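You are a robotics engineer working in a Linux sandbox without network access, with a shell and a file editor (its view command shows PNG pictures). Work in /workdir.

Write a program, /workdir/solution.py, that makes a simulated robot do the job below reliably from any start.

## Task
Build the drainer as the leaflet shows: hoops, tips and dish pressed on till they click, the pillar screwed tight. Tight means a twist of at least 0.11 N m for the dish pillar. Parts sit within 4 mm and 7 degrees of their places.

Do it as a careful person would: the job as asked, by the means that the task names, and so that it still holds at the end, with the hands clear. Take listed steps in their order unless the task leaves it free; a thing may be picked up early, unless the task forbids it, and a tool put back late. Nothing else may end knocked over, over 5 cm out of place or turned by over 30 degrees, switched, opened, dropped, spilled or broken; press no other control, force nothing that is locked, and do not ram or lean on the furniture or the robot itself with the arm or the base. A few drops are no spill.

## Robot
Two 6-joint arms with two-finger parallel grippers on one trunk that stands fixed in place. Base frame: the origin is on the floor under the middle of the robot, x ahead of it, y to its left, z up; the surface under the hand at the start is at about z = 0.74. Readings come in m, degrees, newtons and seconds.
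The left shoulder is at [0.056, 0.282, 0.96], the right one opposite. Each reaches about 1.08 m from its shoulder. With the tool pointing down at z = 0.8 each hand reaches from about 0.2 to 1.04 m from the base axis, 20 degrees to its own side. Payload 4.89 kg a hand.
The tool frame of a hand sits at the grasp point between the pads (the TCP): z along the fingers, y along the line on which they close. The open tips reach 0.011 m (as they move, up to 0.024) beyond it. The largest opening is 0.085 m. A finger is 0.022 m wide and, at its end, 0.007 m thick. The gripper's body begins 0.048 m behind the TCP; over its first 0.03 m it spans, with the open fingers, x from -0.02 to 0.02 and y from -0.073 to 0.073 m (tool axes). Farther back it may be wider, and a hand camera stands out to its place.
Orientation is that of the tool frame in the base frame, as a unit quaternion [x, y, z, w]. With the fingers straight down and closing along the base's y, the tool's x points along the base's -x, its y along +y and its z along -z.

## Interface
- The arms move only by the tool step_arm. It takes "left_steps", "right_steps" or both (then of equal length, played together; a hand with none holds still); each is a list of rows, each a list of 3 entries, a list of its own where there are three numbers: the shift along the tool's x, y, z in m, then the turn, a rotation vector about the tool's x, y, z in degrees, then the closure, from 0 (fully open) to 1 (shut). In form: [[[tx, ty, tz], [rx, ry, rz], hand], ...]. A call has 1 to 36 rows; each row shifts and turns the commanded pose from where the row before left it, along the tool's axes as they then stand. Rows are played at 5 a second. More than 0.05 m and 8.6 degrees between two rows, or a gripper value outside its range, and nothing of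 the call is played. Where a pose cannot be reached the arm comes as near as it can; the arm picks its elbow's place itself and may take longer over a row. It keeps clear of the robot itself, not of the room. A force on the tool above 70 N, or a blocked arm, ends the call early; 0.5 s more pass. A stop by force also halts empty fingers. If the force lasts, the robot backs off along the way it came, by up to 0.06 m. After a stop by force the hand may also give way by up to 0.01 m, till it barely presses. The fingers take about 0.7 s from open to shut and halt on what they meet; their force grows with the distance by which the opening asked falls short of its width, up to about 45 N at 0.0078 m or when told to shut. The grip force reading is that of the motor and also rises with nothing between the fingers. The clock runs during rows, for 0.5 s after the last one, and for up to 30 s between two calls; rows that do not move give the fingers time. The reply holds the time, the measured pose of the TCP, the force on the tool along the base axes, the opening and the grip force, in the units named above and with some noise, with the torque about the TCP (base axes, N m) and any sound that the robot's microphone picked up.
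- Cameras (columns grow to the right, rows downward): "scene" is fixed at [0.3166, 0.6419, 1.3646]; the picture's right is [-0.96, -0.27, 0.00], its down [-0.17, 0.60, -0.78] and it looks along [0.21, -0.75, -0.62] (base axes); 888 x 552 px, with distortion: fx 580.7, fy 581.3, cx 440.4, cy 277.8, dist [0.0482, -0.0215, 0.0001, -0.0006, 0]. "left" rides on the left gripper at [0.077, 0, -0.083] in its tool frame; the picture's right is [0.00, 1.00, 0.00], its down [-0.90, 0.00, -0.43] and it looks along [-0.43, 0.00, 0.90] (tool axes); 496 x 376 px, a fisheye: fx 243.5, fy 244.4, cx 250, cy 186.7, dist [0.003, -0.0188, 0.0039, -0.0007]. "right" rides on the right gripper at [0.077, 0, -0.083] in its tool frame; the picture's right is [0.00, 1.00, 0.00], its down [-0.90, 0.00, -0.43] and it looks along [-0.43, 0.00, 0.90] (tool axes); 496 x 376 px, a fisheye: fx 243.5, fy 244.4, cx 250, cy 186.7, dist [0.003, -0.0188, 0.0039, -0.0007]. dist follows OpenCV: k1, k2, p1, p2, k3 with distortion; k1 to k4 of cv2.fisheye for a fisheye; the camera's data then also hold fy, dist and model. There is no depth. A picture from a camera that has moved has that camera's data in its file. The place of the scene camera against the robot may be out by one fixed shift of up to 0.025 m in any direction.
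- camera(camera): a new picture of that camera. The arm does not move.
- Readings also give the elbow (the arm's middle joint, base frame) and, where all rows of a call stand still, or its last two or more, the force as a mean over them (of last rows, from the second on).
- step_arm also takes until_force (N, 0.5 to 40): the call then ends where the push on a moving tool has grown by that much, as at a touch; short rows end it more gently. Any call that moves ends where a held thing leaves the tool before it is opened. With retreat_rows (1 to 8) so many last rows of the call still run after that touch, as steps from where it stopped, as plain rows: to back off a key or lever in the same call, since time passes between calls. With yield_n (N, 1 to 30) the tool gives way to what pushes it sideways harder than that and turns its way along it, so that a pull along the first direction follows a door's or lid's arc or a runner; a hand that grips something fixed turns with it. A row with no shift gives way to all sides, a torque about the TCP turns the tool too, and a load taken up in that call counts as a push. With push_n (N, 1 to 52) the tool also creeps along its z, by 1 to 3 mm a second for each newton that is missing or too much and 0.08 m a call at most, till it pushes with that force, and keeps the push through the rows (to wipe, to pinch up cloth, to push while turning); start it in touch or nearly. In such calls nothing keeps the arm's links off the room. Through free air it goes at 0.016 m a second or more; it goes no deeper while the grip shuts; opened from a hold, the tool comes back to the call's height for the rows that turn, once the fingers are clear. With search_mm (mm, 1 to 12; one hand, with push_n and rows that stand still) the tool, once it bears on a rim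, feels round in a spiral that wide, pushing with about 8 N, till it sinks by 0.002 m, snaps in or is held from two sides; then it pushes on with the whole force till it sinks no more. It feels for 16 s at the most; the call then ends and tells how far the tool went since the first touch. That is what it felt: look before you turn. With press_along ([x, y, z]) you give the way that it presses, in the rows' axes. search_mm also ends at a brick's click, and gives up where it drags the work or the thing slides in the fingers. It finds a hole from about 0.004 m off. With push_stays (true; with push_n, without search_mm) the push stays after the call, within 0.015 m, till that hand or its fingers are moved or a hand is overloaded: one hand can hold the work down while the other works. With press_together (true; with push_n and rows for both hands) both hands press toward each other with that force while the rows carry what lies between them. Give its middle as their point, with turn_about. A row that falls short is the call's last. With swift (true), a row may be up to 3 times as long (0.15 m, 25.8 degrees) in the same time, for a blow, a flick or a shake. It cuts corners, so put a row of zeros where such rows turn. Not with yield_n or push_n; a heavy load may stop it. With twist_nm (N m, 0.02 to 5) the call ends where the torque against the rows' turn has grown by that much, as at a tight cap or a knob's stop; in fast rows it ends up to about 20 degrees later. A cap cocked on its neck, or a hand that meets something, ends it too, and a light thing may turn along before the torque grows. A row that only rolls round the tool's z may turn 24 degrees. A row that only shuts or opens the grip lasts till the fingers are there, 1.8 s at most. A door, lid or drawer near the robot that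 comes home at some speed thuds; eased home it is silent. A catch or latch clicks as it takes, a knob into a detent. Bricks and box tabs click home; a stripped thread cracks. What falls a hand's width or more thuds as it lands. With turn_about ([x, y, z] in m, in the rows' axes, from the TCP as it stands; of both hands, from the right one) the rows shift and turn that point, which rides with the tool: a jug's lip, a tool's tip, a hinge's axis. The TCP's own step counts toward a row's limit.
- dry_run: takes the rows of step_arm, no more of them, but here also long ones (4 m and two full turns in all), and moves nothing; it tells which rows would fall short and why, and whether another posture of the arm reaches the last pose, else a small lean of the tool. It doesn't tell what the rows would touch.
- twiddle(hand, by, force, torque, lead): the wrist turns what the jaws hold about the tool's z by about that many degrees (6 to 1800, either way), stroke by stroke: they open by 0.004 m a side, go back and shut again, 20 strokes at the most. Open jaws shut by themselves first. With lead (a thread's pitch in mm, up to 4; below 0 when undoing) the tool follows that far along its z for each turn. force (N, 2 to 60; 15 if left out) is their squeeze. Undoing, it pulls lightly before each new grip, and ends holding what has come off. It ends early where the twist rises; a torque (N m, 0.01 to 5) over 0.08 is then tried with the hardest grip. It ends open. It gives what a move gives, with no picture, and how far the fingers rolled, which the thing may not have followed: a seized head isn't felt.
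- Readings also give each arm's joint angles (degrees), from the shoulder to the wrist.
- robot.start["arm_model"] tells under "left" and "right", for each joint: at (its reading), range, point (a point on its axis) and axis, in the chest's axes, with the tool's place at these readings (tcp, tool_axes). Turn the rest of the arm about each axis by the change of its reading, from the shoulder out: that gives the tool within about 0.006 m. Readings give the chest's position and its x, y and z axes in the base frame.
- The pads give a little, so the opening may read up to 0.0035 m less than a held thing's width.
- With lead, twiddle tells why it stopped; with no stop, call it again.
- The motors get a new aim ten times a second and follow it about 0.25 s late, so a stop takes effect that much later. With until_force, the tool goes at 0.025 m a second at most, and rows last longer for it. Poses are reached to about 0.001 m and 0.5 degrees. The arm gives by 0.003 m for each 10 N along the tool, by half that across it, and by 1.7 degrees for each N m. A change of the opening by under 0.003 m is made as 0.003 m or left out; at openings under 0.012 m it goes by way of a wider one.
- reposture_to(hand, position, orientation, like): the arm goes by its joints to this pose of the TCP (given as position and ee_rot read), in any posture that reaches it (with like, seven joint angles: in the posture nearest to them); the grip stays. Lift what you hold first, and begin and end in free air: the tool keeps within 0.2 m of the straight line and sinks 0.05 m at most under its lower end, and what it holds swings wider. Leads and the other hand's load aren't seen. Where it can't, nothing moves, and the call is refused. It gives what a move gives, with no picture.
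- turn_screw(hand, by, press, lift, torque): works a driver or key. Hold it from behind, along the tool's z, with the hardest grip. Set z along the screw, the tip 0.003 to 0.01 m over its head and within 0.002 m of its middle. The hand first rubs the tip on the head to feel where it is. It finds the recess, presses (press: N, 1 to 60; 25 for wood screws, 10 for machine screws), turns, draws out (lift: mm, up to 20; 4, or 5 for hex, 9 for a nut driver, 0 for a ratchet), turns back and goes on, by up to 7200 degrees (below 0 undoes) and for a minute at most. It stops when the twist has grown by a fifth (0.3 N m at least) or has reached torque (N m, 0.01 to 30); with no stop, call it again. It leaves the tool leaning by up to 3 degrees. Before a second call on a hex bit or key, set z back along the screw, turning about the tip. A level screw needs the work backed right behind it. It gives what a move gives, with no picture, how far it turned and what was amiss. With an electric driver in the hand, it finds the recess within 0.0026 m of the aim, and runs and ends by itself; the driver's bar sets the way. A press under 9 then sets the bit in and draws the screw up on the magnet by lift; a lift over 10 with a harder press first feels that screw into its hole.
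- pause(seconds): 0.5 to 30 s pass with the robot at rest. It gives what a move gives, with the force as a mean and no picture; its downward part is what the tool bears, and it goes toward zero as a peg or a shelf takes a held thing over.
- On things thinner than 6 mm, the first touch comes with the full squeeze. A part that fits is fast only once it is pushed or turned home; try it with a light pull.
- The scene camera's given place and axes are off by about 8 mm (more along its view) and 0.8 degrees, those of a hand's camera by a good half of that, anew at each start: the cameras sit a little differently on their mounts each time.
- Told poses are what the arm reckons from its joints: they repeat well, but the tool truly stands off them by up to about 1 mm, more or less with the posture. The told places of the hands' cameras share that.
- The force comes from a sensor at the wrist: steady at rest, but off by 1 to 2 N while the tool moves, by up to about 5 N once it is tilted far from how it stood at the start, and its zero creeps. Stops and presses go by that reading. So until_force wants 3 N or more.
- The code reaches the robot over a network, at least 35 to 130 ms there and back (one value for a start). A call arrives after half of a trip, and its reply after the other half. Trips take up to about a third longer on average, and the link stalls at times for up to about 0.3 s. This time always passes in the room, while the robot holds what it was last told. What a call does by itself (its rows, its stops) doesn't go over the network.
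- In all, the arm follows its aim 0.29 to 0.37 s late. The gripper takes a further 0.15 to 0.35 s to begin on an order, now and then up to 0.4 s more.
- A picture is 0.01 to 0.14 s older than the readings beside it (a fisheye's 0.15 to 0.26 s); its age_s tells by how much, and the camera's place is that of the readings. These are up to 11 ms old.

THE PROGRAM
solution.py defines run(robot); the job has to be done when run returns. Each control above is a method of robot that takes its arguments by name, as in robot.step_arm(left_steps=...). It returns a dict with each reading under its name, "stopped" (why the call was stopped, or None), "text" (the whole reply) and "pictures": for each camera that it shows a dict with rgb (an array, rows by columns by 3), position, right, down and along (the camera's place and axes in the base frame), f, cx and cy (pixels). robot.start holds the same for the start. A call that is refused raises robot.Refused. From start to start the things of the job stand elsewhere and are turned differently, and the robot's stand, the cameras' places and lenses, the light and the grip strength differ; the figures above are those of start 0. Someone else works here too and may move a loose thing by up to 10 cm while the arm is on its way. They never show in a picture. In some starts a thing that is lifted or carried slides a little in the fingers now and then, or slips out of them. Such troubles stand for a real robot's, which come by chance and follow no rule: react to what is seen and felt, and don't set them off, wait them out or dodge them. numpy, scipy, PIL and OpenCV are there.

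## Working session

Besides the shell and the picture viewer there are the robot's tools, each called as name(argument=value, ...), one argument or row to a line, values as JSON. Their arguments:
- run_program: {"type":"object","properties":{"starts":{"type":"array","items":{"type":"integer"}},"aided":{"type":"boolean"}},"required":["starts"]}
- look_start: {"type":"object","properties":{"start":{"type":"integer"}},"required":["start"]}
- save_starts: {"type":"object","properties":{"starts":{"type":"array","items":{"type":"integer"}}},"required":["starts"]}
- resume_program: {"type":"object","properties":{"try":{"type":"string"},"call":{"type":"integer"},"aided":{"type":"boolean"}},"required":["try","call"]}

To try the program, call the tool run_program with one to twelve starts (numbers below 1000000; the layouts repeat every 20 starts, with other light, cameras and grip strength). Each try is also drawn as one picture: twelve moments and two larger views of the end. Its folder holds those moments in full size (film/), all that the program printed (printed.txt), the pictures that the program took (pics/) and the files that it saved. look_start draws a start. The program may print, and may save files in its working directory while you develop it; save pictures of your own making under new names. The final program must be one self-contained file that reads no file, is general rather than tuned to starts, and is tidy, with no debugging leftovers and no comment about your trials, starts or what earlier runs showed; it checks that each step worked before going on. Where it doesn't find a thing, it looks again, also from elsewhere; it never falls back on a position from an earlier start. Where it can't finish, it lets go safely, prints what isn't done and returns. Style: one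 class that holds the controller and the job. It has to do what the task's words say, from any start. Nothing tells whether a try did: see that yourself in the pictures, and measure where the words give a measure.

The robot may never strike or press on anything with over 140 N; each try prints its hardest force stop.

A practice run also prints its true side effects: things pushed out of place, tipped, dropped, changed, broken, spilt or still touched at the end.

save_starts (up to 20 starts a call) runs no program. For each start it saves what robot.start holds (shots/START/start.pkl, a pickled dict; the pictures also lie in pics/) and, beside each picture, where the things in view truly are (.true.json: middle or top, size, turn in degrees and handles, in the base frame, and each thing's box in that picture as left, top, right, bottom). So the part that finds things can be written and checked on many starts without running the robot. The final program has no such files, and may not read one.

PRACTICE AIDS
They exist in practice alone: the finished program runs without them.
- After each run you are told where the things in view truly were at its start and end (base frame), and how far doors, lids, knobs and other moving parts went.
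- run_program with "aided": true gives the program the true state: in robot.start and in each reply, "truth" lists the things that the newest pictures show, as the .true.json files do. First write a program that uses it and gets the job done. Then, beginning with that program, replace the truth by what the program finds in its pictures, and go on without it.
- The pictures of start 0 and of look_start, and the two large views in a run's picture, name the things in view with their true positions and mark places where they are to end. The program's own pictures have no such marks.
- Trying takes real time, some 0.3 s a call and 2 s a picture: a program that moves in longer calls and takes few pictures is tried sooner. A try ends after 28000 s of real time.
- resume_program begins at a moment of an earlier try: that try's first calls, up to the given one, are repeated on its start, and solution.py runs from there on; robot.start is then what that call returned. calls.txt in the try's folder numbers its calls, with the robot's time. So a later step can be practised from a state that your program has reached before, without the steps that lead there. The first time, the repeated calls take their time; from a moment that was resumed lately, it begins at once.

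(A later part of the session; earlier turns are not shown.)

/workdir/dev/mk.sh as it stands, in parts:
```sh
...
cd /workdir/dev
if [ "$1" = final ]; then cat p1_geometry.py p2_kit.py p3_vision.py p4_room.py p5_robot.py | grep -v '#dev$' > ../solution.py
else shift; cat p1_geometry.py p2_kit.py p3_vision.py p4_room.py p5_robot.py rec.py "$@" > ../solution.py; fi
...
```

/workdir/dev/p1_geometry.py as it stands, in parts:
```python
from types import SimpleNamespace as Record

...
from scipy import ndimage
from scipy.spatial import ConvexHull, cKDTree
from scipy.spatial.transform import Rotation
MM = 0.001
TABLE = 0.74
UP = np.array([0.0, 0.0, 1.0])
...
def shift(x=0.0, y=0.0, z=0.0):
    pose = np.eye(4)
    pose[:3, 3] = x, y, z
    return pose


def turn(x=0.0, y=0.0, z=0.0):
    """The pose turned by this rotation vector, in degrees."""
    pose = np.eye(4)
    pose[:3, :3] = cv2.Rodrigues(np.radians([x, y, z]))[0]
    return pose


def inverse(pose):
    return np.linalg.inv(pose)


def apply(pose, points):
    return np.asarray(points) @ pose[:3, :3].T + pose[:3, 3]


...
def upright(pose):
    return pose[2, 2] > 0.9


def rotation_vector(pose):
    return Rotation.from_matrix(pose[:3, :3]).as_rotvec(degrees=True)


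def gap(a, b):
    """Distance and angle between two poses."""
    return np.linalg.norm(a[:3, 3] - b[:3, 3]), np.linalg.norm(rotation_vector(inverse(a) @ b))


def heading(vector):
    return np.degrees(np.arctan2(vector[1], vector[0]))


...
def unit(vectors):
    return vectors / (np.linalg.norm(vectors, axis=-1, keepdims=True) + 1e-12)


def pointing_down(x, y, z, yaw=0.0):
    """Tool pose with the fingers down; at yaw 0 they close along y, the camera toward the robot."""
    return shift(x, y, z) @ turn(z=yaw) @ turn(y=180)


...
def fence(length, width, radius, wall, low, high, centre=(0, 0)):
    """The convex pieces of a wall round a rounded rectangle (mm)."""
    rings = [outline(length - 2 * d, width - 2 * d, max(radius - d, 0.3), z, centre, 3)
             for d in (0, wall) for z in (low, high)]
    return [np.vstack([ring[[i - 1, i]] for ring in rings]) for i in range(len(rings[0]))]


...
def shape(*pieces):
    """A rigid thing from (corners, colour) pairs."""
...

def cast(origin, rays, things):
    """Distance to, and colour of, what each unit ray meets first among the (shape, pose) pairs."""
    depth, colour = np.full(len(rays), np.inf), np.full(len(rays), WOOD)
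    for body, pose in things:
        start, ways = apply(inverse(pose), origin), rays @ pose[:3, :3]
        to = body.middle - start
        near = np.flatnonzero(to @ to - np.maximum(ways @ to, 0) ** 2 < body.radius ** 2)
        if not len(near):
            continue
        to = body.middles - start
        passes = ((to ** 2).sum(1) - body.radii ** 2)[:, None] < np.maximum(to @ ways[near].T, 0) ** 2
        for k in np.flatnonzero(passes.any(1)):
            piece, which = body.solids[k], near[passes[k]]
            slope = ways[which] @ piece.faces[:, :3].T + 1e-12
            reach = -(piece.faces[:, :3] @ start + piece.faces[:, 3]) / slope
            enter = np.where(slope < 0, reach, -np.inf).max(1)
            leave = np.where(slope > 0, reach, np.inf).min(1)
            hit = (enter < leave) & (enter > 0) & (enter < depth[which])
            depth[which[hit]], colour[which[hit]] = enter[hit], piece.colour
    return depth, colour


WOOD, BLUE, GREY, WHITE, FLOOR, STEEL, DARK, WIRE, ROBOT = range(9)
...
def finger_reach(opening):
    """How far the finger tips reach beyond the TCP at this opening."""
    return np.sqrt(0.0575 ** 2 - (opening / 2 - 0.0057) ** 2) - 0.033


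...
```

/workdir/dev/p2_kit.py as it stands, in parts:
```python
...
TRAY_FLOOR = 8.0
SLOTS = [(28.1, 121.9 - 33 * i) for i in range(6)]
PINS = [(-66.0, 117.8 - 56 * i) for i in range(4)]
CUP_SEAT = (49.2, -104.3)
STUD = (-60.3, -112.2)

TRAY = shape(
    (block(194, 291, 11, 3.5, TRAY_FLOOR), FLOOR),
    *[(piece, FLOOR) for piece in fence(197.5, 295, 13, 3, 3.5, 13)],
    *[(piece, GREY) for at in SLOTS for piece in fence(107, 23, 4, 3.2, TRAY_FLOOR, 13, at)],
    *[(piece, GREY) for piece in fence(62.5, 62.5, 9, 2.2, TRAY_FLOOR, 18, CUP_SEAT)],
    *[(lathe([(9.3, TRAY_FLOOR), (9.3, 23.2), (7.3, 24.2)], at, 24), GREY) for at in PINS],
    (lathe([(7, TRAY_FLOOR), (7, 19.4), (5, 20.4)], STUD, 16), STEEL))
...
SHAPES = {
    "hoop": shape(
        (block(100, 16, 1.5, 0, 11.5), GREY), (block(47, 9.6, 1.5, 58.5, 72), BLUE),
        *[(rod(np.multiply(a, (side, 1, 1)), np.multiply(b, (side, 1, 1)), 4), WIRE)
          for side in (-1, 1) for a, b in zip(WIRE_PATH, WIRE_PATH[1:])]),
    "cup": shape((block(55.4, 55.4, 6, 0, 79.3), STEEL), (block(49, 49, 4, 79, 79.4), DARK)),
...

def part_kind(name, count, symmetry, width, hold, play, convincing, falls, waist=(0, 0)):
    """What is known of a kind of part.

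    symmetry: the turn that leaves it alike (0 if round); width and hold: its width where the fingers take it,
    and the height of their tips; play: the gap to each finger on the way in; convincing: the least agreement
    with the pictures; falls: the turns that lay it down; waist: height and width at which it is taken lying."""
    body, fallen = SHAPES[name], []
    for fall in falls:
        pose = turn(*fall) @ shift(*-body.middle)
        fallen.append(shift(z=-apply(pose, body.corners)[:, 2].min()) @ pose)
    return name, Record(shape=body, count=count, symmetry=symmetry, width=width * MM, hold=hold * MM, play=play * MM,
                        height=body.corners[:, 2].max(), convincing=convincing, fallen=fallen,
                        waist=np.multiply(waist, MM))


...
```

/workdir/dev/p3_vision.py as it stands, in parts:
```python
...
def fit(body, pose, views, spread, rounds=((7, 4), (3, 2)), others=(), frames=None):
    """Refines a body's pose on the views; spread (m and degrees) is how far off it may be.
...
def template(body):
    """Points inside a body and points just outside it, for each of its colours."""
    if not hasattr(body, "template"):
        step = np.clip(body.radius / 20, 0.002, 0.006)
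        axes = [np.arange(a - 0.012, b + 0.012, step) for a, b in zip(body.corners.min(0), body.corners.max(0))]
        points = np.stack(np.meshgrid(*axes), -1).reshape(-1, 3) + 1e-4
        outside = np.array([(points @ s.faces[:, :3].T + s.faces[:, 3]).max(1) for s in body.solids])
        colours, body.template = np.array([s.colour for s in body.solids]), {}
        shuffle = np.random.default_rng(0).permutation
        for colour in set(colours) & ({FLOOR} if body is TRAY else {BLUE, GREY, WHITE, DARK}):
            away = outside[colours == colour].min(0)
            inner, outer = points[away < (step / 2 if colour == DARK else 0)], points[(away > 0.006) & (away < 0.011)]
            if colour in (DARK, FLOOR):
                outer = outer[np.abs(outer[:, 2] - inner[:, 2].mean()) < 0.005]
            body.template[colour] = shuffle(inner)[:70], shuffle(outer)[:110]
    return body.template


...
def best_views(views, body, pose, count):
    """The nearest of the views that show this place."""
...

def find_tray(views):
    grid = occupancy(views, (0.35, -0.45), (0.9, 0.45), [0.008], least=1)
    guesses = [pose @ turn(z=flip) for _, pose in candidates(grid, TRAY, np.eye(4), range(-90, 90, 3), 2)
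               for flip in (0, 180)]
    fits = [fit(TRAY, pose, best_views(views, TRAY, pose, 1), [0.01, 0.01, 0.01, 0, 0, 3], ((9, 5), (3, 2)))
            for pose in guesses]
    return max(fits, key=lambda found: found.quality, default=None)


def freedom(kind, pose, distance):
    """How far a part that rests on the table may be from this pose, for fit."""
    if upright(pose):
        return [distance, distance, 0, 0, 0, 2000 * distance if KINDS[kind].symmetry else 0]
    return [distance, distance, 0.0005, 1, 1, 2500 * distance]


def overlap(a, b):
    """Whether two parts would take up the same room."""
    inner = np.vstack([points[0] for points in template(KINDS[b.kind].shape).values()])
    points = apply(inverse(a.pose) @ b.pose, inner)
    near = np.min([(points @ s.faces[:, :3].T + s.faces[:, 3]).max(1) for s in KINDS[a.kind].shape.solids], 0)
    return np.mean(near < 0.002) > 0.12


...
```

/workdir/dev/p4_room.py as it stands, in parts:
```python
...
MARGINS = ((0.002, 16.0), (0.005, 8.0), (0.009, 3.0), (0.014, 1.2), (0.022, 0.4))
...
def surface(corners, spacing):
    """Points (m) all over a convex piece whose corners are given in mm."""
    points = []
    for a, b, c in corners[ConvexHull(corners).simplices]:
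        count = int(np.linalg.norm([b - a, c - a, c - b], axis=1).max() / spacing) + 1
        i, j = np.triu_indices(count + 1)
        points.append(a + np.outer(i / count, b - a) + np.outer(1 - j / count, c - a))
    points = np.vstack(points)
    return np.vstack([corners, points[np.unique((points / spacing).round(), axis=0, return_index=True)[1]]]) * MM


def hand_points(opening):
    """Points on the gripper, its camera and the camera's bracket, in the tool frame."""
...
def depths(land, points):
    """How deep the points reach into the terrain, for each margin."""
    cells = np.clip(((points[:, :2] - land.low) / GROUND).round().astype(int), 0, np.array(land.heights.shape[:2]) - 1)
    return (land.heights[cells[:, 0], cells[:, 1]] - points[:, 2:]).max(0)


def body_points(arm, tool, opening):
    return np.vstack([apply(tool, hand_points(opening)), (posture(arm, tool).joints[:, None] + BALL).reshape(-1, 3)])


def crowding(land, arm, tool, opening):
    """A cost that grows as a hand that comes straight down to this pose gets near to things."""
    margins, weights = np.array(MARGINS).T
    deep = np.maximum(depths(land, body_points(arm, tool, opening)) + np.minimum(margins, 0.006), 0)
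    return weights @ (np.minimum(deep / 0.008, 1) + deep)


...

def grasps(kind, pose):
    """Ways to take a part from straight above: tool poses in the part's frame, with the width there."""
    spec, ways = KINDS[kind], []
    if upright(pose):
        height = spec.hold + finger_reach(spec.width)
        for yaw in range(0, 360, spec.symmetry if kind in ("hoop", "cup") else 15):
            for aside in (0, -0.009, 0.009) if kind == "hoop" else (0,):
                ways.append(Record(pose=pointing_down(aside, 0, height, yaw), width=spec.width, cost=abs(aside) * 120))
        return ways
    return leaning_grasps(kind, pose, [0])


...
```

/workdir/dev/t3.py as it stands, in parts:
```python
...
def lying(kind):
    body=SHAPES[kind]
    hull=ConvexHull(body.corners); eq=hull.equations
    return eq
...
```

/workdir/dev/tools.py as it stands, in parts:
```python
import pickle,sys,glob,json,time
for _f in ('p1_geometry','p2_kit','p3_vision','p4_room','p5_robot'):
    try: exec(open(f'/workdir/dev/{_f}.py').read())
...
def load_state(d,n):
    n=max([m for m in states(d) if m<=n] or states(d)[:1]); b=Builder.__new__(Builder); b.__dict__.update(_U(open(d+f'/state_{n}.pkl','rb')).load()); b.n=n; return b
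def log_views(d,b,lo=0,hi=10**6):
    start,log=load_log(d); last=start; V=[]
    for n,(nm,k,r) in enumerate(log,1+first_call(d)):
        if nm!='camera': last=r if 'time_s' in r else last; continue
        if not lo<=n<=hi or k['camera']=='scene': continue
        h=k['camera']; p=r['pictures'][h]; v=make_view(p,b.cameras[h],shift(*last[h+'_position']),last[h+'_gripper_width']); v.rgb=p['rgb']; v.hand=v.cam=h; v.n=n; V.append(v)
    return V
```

View /workdir/runs/005_start1/film.png

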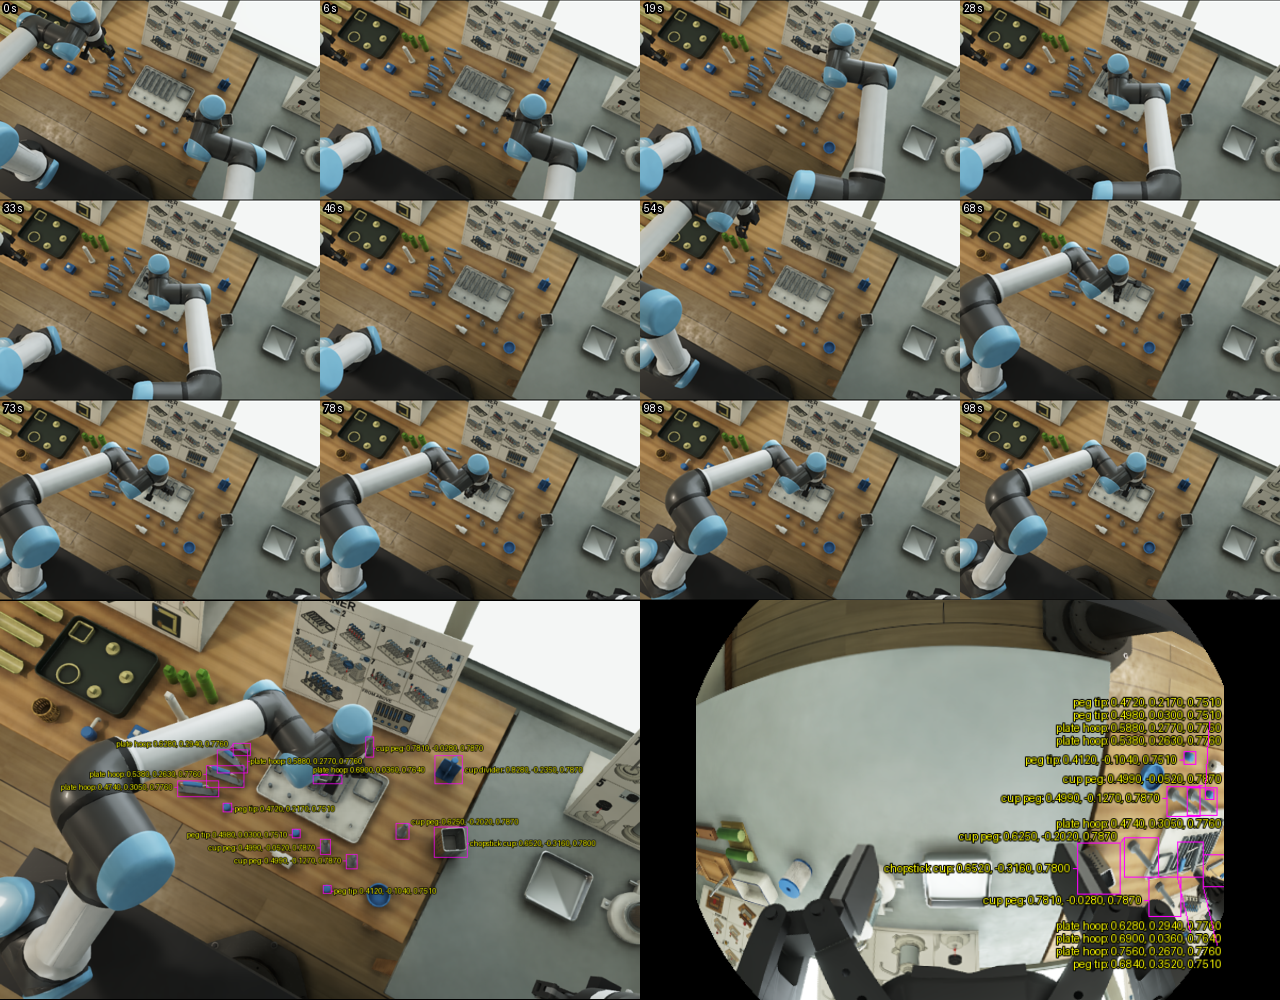

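```bash
cd /workdir; cat > dev/t9.py <<'E'
exec(open('/workdir/dev/tools.py').read())
d='/workdir/runs/005_start3'; b=load_state(d,45); V=log_views(d,b,0,400)
p=[p for p in b.parts if p.kind=='divider'][0]; print(p.pose[:2,3])
for v in V:
    if best_views([v],p.shape,p.pose,1):
        f=fit(p.shape,p.pose,[v],freedom('divider',p.pose,0.002)); print(v.n,v.hand[0],round(f.quality,2),round(f.seen),end=' | ')
E
python dev/t9.py; echo; grep pick runs/005_start3/printed.txt | cut -c1-90; grep checkp runs/005_start3/printed.txt | tr '\n' ' '; for s in 1 3 13; do grep -h "held" runs/005_start$s/printed.txt | grep -v '#' | cut -c1-62 | paste - - ; done
```

```text
[ 0.58472771 -0.20179647]
4 r 0.87 101 | 6 r 0.92 167 | 8 r 0.92 172 | 10 r 0.9 137 | 12 r 0.91 148 | 14 r 0.93 195 | 18 r 0.93 229 | 34 l 0.9 132 | 40 l 0.94 254 | 44 l 0.88 106 | 63 l 0.91 147 | 163 r 0.93 208 | 180 r 0.0 307 | 
pick hoop left [0.583 0.264] yaw -76 to 0 cost 0.3 t 81.5
pick hoop left [0.487 0.338] yaw -79 to 0 cost 5.0 t 120.1
pick hoop left [0.501 0.212] yaw -88 to 0 cost 5.1 t 151.8
pick hoop left [0.795 0.247] yaw -87 to 0 cost 5.5 t 182.7
pick hoop left [0.642 0.294] yaw -85 to 0 cost 6.7 t 213.5
pick hoop left [0.681 0.292] yaw 86 to 0 cost 5.1 t 243.1
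pick cup right [ 0.739 -0.227] yaw -54 to -90 cost 0.5 t 290.7
pick divider right [ 0.585 -0.202] yaw -57 to -30 cost 11.5 t 335.7
    self.pick(plan)
  File "solution.py", line 1025, in pick
== checkpoint 45 == checkpoint 63 == checkpoint 83 == checkpoint 102 == checkpoint 121 == checkpoint 139 == checkpoint 159 == checkpoint 177    held 0.87 207 [ 0.13 -0.21 -0.15  0.01 -0.08  0.39] [0.26 0	    self.travel(hand, goal @ inverse(self.held.pose))
RuntimeError: the left arm was stopped: stopped in row 11 (lef	
   held 0.9 208 [-0.13 -0.02 -0.13  0.2  -0.09  0.22] [0.26 0.	   held 0.43 66 [ 0.32  0.02  0.14  0.02 -0.78  0.01] [0.62 0.
   held 0.91 206 [ 0.13 -0.49 -0.11  0.05 -0.11 -0.47] [0.26 0	   held 0.37 56 [ 0.07  0.    0.02  0.   -0.19  0.  ] [0.62 0.
   held 0.9 208 [-0.54 -0.12 -0.17  0.1  -0.09  0.43] [0.24 0.	   held 0.44 63 [ 0.03  0.04 -0.04  0.04 -0.31  0.02] [0.6  0.
   held 0.87 207 [-0.18  0.19 -0.14  0.15 -0.09  0.54] [0.24 0	   held 0.4 56 [-0.09  0.03  0.02  0.03 -0.55  0.01] [0.56 0.2
   held 0.82 207 [-0.13 -0.38 -0.13  0.05 -0.1   0.02] [0.24 0	   held 0.42 59 [-0.15 -0.06 -0.02 -0.07 -0.31 -0.02] [0.57 0.
   held 0.9 208 [ 0.18 -0.34 -0.18  0.11 -0.06  0.31] [0.24 0.	   held 0.45 63 [ 0.05  0.    0.01 -0.   -0.2   0.  ] [0.61 0.
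   held 0.79 675 [-1.22  0.2   0.66  0.1  -0.52  0.17] [0.15 0	   held 0.87 662 [ 0.07  0.02 -0.1  -0.02 -0.07  0.04] [0.12 0
   held 0.81 227 [-0.1  -0.42 -0.22 -0.08 -0.02  0.22] [0.25 0	   held 0.36 68 [-0.13  0.   -0.11  0.01  0.14 -0.  ] [0.59 0.
   held 0.74 221 [ 0.23 -0.1  -0.21  0.16  0.06  0.02] [0.26 0	   held 0.4 69 [-0.19  0.   -0.04  0.   -0.24  0.  ] [0.58 0.2
   held 0.89 215 [-0.14  0.07 -0.19  0.05 -0.1   0.45] [0.22 0	   held 0.5 68 [-0.23  0.07 -0.01  0.07 -0.63  0.02] [0.51 0.2
   held 0.86 225 [-0.15 -0.12 -0.23  0.04 -0.03 -0.07] [0.21 0	   held 0.38 65 [-0.03  0.01 -0.08  0.01  0.06 -0.  ] [0.52 0.
   held 0.71 227 [-0.48  0.08 -0.19  0.05 -0.04  0.19] [0.21 0	   held 0.58 65 [-0.35 -0.04 -0.07 -0.04 -0.07 -0.02] [0.29 0.
   held 0.69 220 [-0.4   0.03 -0.12  0.21 -0.06  0.02] [0.23 0	   held 0.55 68 [-0.43 -0.02  0.01 -0.04 -0.34 -0.  ] [0.36 0.
   held 0.82 668 [-0.83  0.28  0.47 -0.04 -0.61  0.08] [0.16 0	   held 0.83 651 [-0.27 -0.02 -0.15 -0.01 -0.86 -0.01] [0.13 0
   held 0.94 253 [-0.76  0.05  0.46  0.19 -0.15 -0.19] [0.18 0	   held 0.94 221 [ 0.42 -0.04  0.46  0.14  0.01 -0.01] [0.19 0
   held 0.92 180 [-0.06 -0.51  0.2  -0.   -0.03  0.11] [0.21 0	   held 0.75 180 [-0.5   0.01  0.61 -0.    0.71  0.01] [0.25 0
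   held 0.92 262 [-0.35  0.14  0.46  0.01  0.03 -0.  ] [0.21 0	   held 0.25 251 [ 0.    0.35  0.44  0.2   0.65 -0.19] [0.57 0
```

```bash
cd /workdir/dev; cp p5_robot.py old_p5.txt; python - <<'E'
import re
s=open('p1_geometry.py').read()
s=s.replace('''def rotation_vector(pose):''','''def levelled(pose):
    """The same place and heading, but flat on the table."""
    return shift(*pose[:2, 3], TABLE) @ turn(z=heading(pose[:3, 0]))


def rotation_vector(pose):''')
s=s.replace('''def cast(origin, rays, things):''','''def outside(solids, points):
    """About how far each point is outside these solids (below zero inside)."""
    return np.min([(points @ s.faces[:, :3].T + s.faces[:, 3]).max(1) for s in solids], 0)


def cast(origin, rays, things):''')
open('p1_geometry.py','w').write(s)
s=open('p2_kit.py').read()
s=s.replace("SLOTS = [(28.1, 121.9 - 33 * i)","SLOTS = [(28.3, 122.0 - 33 * i)").replace("PINS = [(-66.0, 117.8 - 56 * i)","PINS = [(-66.0, 118.0 - 56 * i)")
s=s.replace("CUP_SEAT = (49.2, -104.3)","CUP_SEAT = (50.3, -105.1)").replace("STUD = (-60.3, -112.2)","STUD = (-60.1, -112.0)")
s=s.replace("fence(197.5, 295, 13, 3, 3.5, 13)","fence(197.8, 295.3, 13, 3, 3.5, 12.6)").replace("fence(107, 23, 4, 3.2, TRAY_FLOOR, 13, at)","fence(107, 23.2, 4, 3.3, TRAY_FLOOR, 12.5, at)")
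s=s.replace("fence(62.5, 62.5, 9, 2.2, TRAY_FLOOR, 18, CUP_SEAT)","fence(63.4, 63.4, 9.3, 3.3, TRAY_FLOOR, 15.5, CUP_SEAT)")
s=s.replace("[(9.3, TRAY_FLOOR), (9.3, 23.2), (7.3, 24.2)]","[(9, TRAY_FLOOR), (9, 22.5), (7.2, 23.5)]")
i=s.index('def part_kind')
s=s[:i]+'''def part_kind(name, count, symmetry, width, hold, play, convincing, falls, pinches):
    """What is known of a kind of part.

    symmetry: the turn that leaves it alike (0 if round); width and hold: its width where the fingers take it,
    and the height of their tips; play: the gap to each finger on the way in; convincing: the least agreement
    with the pictures; falls: the turns that lay it down; pinches: x, z and width where it can be taken lying."""
    body = SHAPES[name]
    return name, Record(shape=body, count=count, symmetry=symmetry, width=width * MM, hold=hold * MM, play=play * MM,
                        height=body.corners[:, 2].max(), convincing=convincing, pinches=np.multiply(pinches, MM),
                        fallen=[resting(body, turn(y=tilt) @ turn(z=roll)) for tilt, roll in falls])


def resting(body, attitude):
    """The pose in which a body, so turned, just touches the plane z = 0, with its middle over the origin."""
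    pose = attitude @ shift(*-body.middle)
    return shift(z=-apply(pose, body.corners)[:, 2].min()) @ pose


KINDS = dict([
    part_kind("hoop", 6, 180, 9.6, 52, 5, 0.5, [(93, 90)], [(x, z, 4) for x in (-42, 42) for z in (28, 38)]),
    part_kind("cup", 1, 90, 55.4, 55, 7, 0.5, [(90, 0)], [(0, z, 55.4) for z in (35, 55)]),
    part_kind("divider", 1, 90, 15.6, 77, 6, 0.55, [(90, 0), (103, 45)], [(0, z, 15.6) for z in (87, 91, 95)]),
    part_kind("pillar", 1, 0, 18.9, 37, 6, 0.6, [(90, 0)], [(0, 13, 29.4), (0, 19, 29.4), (0, 47, 18.9)]),
    part_kind("dish", 1, 0, 56.8, 10, 7, 0.62, [(180, 0), (45, 0)], [(0, 21, 56.8)]),
    part_kind("peg", 4, 0, 14.2, 57, 7, 0.5, [(95, 0)], [(0, z, 14.4) for z in (42, 56, 70)]),
    part_kind("tip", 4, 0, 18.8, 3.5, 6, 0.65, [(90, 0), (180, 0)], [(0, z, 18.8) for z in (9, 12, 15)])])
'''
open('p2_kit.py','w').write(s)
s=open('p3_vision.py').read()
s=s.replace('''        outside = np.array([(points @ s.faces[:, :3].T + s.faces[:, 3]).max(1) for s in body.solids])
        colours, body.template = np.array([s.colour for s in body.solids]), {}
        shuffle = np.random.default_rng(0).permutation
        for colour in set(colours) & ({FLOOR} if body is TRAY else {BLUE, GREY, WHITE, DARK}):
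            away = outside[colours == colour].min(0)
''','''        body.template, shuffle = {}, np.random.default_rng(0).permutation
        for colour in {s.colour for s in body.solids} & ({FLOOR} if body is TRAY else {BLUE, GREY, WHITE, DARK}):
            away = outside([s for s in body.solids if s.colour == colour], points)
''')
s=s.replace('''    points = apply(inverse(a.pose) @ b.pose, inner)
    near = np.min([(points @ s.faces[:, :3].T + s.faces[:, 3]).max(1) for s in KINDS[a.kind].shape.solids], 0)
    return np.mean(near < 0.002) > 0.12''','''    return np.mean(outside(KINDS[a.kind].shape.solids, apply(inverse(a.pose) @ b.pose, inner)) < 0.002) > 0.12''')
s=s.replace('''def find_tray(views):
    grid''','''def find_tray(views, load=()):
    """The best fit of the tray; load holds what is built on it, as (shape, pose on the tray) pairs."""
    grid''')
s=s.replace('''[0.01, 0.01, 0.01, 0, 0, 3], ((9, 5), (3, 2)))
            for pose in guesses]''','''[0.01, 0.01, 0.01, 0, 0, 3], ((9, 5), (3, 2)),
                [(body, pose @ place) for body, place in load]) for pose in guesses]''')
s=s.replace('''    """How far a part that rests on the table may be from this pose, for fit."""
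    if upright(pose):
        return [distance, distance, 0, 0, 0, 2000 * distance if KINDS[kind].symmetry else 0]
    return [distance, distance, 0.0005, 1, 1, 2500 * distance]''','''    """How far a loose part may be from this pose, for fit."""
    if gap(pose, levelled(pose)) < (1e-4, 0) and upright(pose):
        return [distance, distance, 0, 0, 0, 2000 * distance if KINDS[kind].symmetry else 0]
    return [distance, distance, 0.0005, 1, 1, 2500 * distance]''')
s=s.replace("if gap(pose, levelled(pose)) < (1e-4, 0) and upright(pose):","if standing(pose):")
open('p3_vision.py','w').write(s)
s=open('p1_geometry.py').read()
s=s.replace('''def levelled(pose):''','''def standing(pose):
    """Whether a part stands on the table itself."""
    return pose[2, 2] > 0.999 and abs(pose[2, 3] - TABLE) < 0.001


def levelled(pose):''')
open('p1_geometry.py','w').write(s)

s=open('p4_room.py').read()
s=s.replace('''    margins, weights = np.array(MARGINS).T
    deep = np.maximum(depths(land, body_points(arm, tool, opening)) + np.minimum(margins, 0.006), 0)
''','''    points, (margins, weights) = body_points(arm, tool, opening), np.array(MARGINS).T
    if points[:, 2].min() < TABLE + 0.001:
        return np.inf
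    deep = np.maximum(depths(land, points) + np.minimum(margins, 0.006), 0)
''')
i=s.index('def grasps(')
s=s[:i]+'''def grasps(kind):
    """Ways to take a part from its top: tool poses in the part's frame, with the width and the opening there."""
    spec = KINDS[kind]
    return [Record(pose=pointing_down(aside, 0, spec.hold + finger_reach(spec.width), yaw), width=spec.width,
                   opening=spec.width + 2 * spec.play, cost=abs(aside) * 120)
            for yaw in range(0, 360, spec.symmetry if kind in ("hoop", "cup") else 15)
            for aside in ((0, -0.009, 0.009) if kind == "hoop" else (0,))]


def pinches(part, land, leans):
    """Ways to take a lying part across its axis, as deep as the ground allows, leaning toward the part's top."""
    spec, ways = KINDS[part.kind], []
    across = part.pose[:3, 0] if part.kind == "hoop" else unit(np.cross(UP, part.pose[:3, 2]) + 0.01 * part.pose[:3, 1])
    across = across * np.sign(across @ np.cross(UP, part.pose[:3, 2]) + 1e-6)
    frame = turn(z=heading(across) - 90) @ turn(x=np.degrees(np.arcsin(across[2])))
    for (x, z, width), lean, flip, play in product(spec.pinches, leans, (0, 180), (spec.play, 0.003)):
        spot, points = apply(part.pose, [x, 0, z]), hand_points(width + 2 * play)
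        tool = shift(*spot) @ frame @ turn(y=lean) @ pointing_down(0, 0, 0, flip) @ shift(z=0.012 - finger_reach(width))
        tips = apply(tool, points[points[:, 2] > finger_reach(width + 2 * play) - 0.02])
        closed = apply(tool, hand_points(width))[:, 2].min()
        rise = max(depths(land, tips)[0] + tips[:, 2].min() - closed + 0.002, TABLE + 0.002 - closed, 0)
        grasp, bite = inverse(part.pose) @ shift(z=rise) @ tool, spot[2] - closed - rise
        if bite > 0.0025 and outside(spec.shape.solids, apply(grasp, points)).min() > 0.0015:
            ways.append(Record(pose=grasp, width=width, opening=width + 2 * play,
                               cost=0.01 / bite + 3 * (play < spec.play) + abs(abs(lean) - 45) / 50 * (lean != 0)))
    return ways
'''
open('p4_room.py','w').write(s)
s=open('p1_geometry.py').read()
s=s.replace("from types import","from itertools import product\nfrom types import").replace("ConvexHull, cKDTree","ConvexHull")
open('p1_geometry.py','w').write(s)
s=open('tools.py').read()
s=s.replace("import pickle,sys,glob,json,time","import pickle,sys,glob,json,time\nfrom scipy.spatial import cKDTree")
open('tools.py','w').write(s)
E
python -c "
exec(open('/workdir/dev/tools.py').read())
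for k,v in KINDS.items():
    for p in v.fallen:
        c=apply(p,v.shape.corners); low=c[c[:,2]<0.0012]; print(k,len(low),np.ptp(low[:,:2],axis=0).round(3))
"
```

```text
hoop 20 [0.072 0.1  ]
cup 8 [0.079 0.049]
divider 24 [0.074 0.044]
divider 8 [0.    0.032]
pillar 10 [0.029 0.011]
dish 64 [0.057 0.057]
dish 8 [0.021 0.011]
peg 12 [0.067 0.01 ]
tip 10 [0.017 0.007]
tip 64 [0.016 0.016]
```

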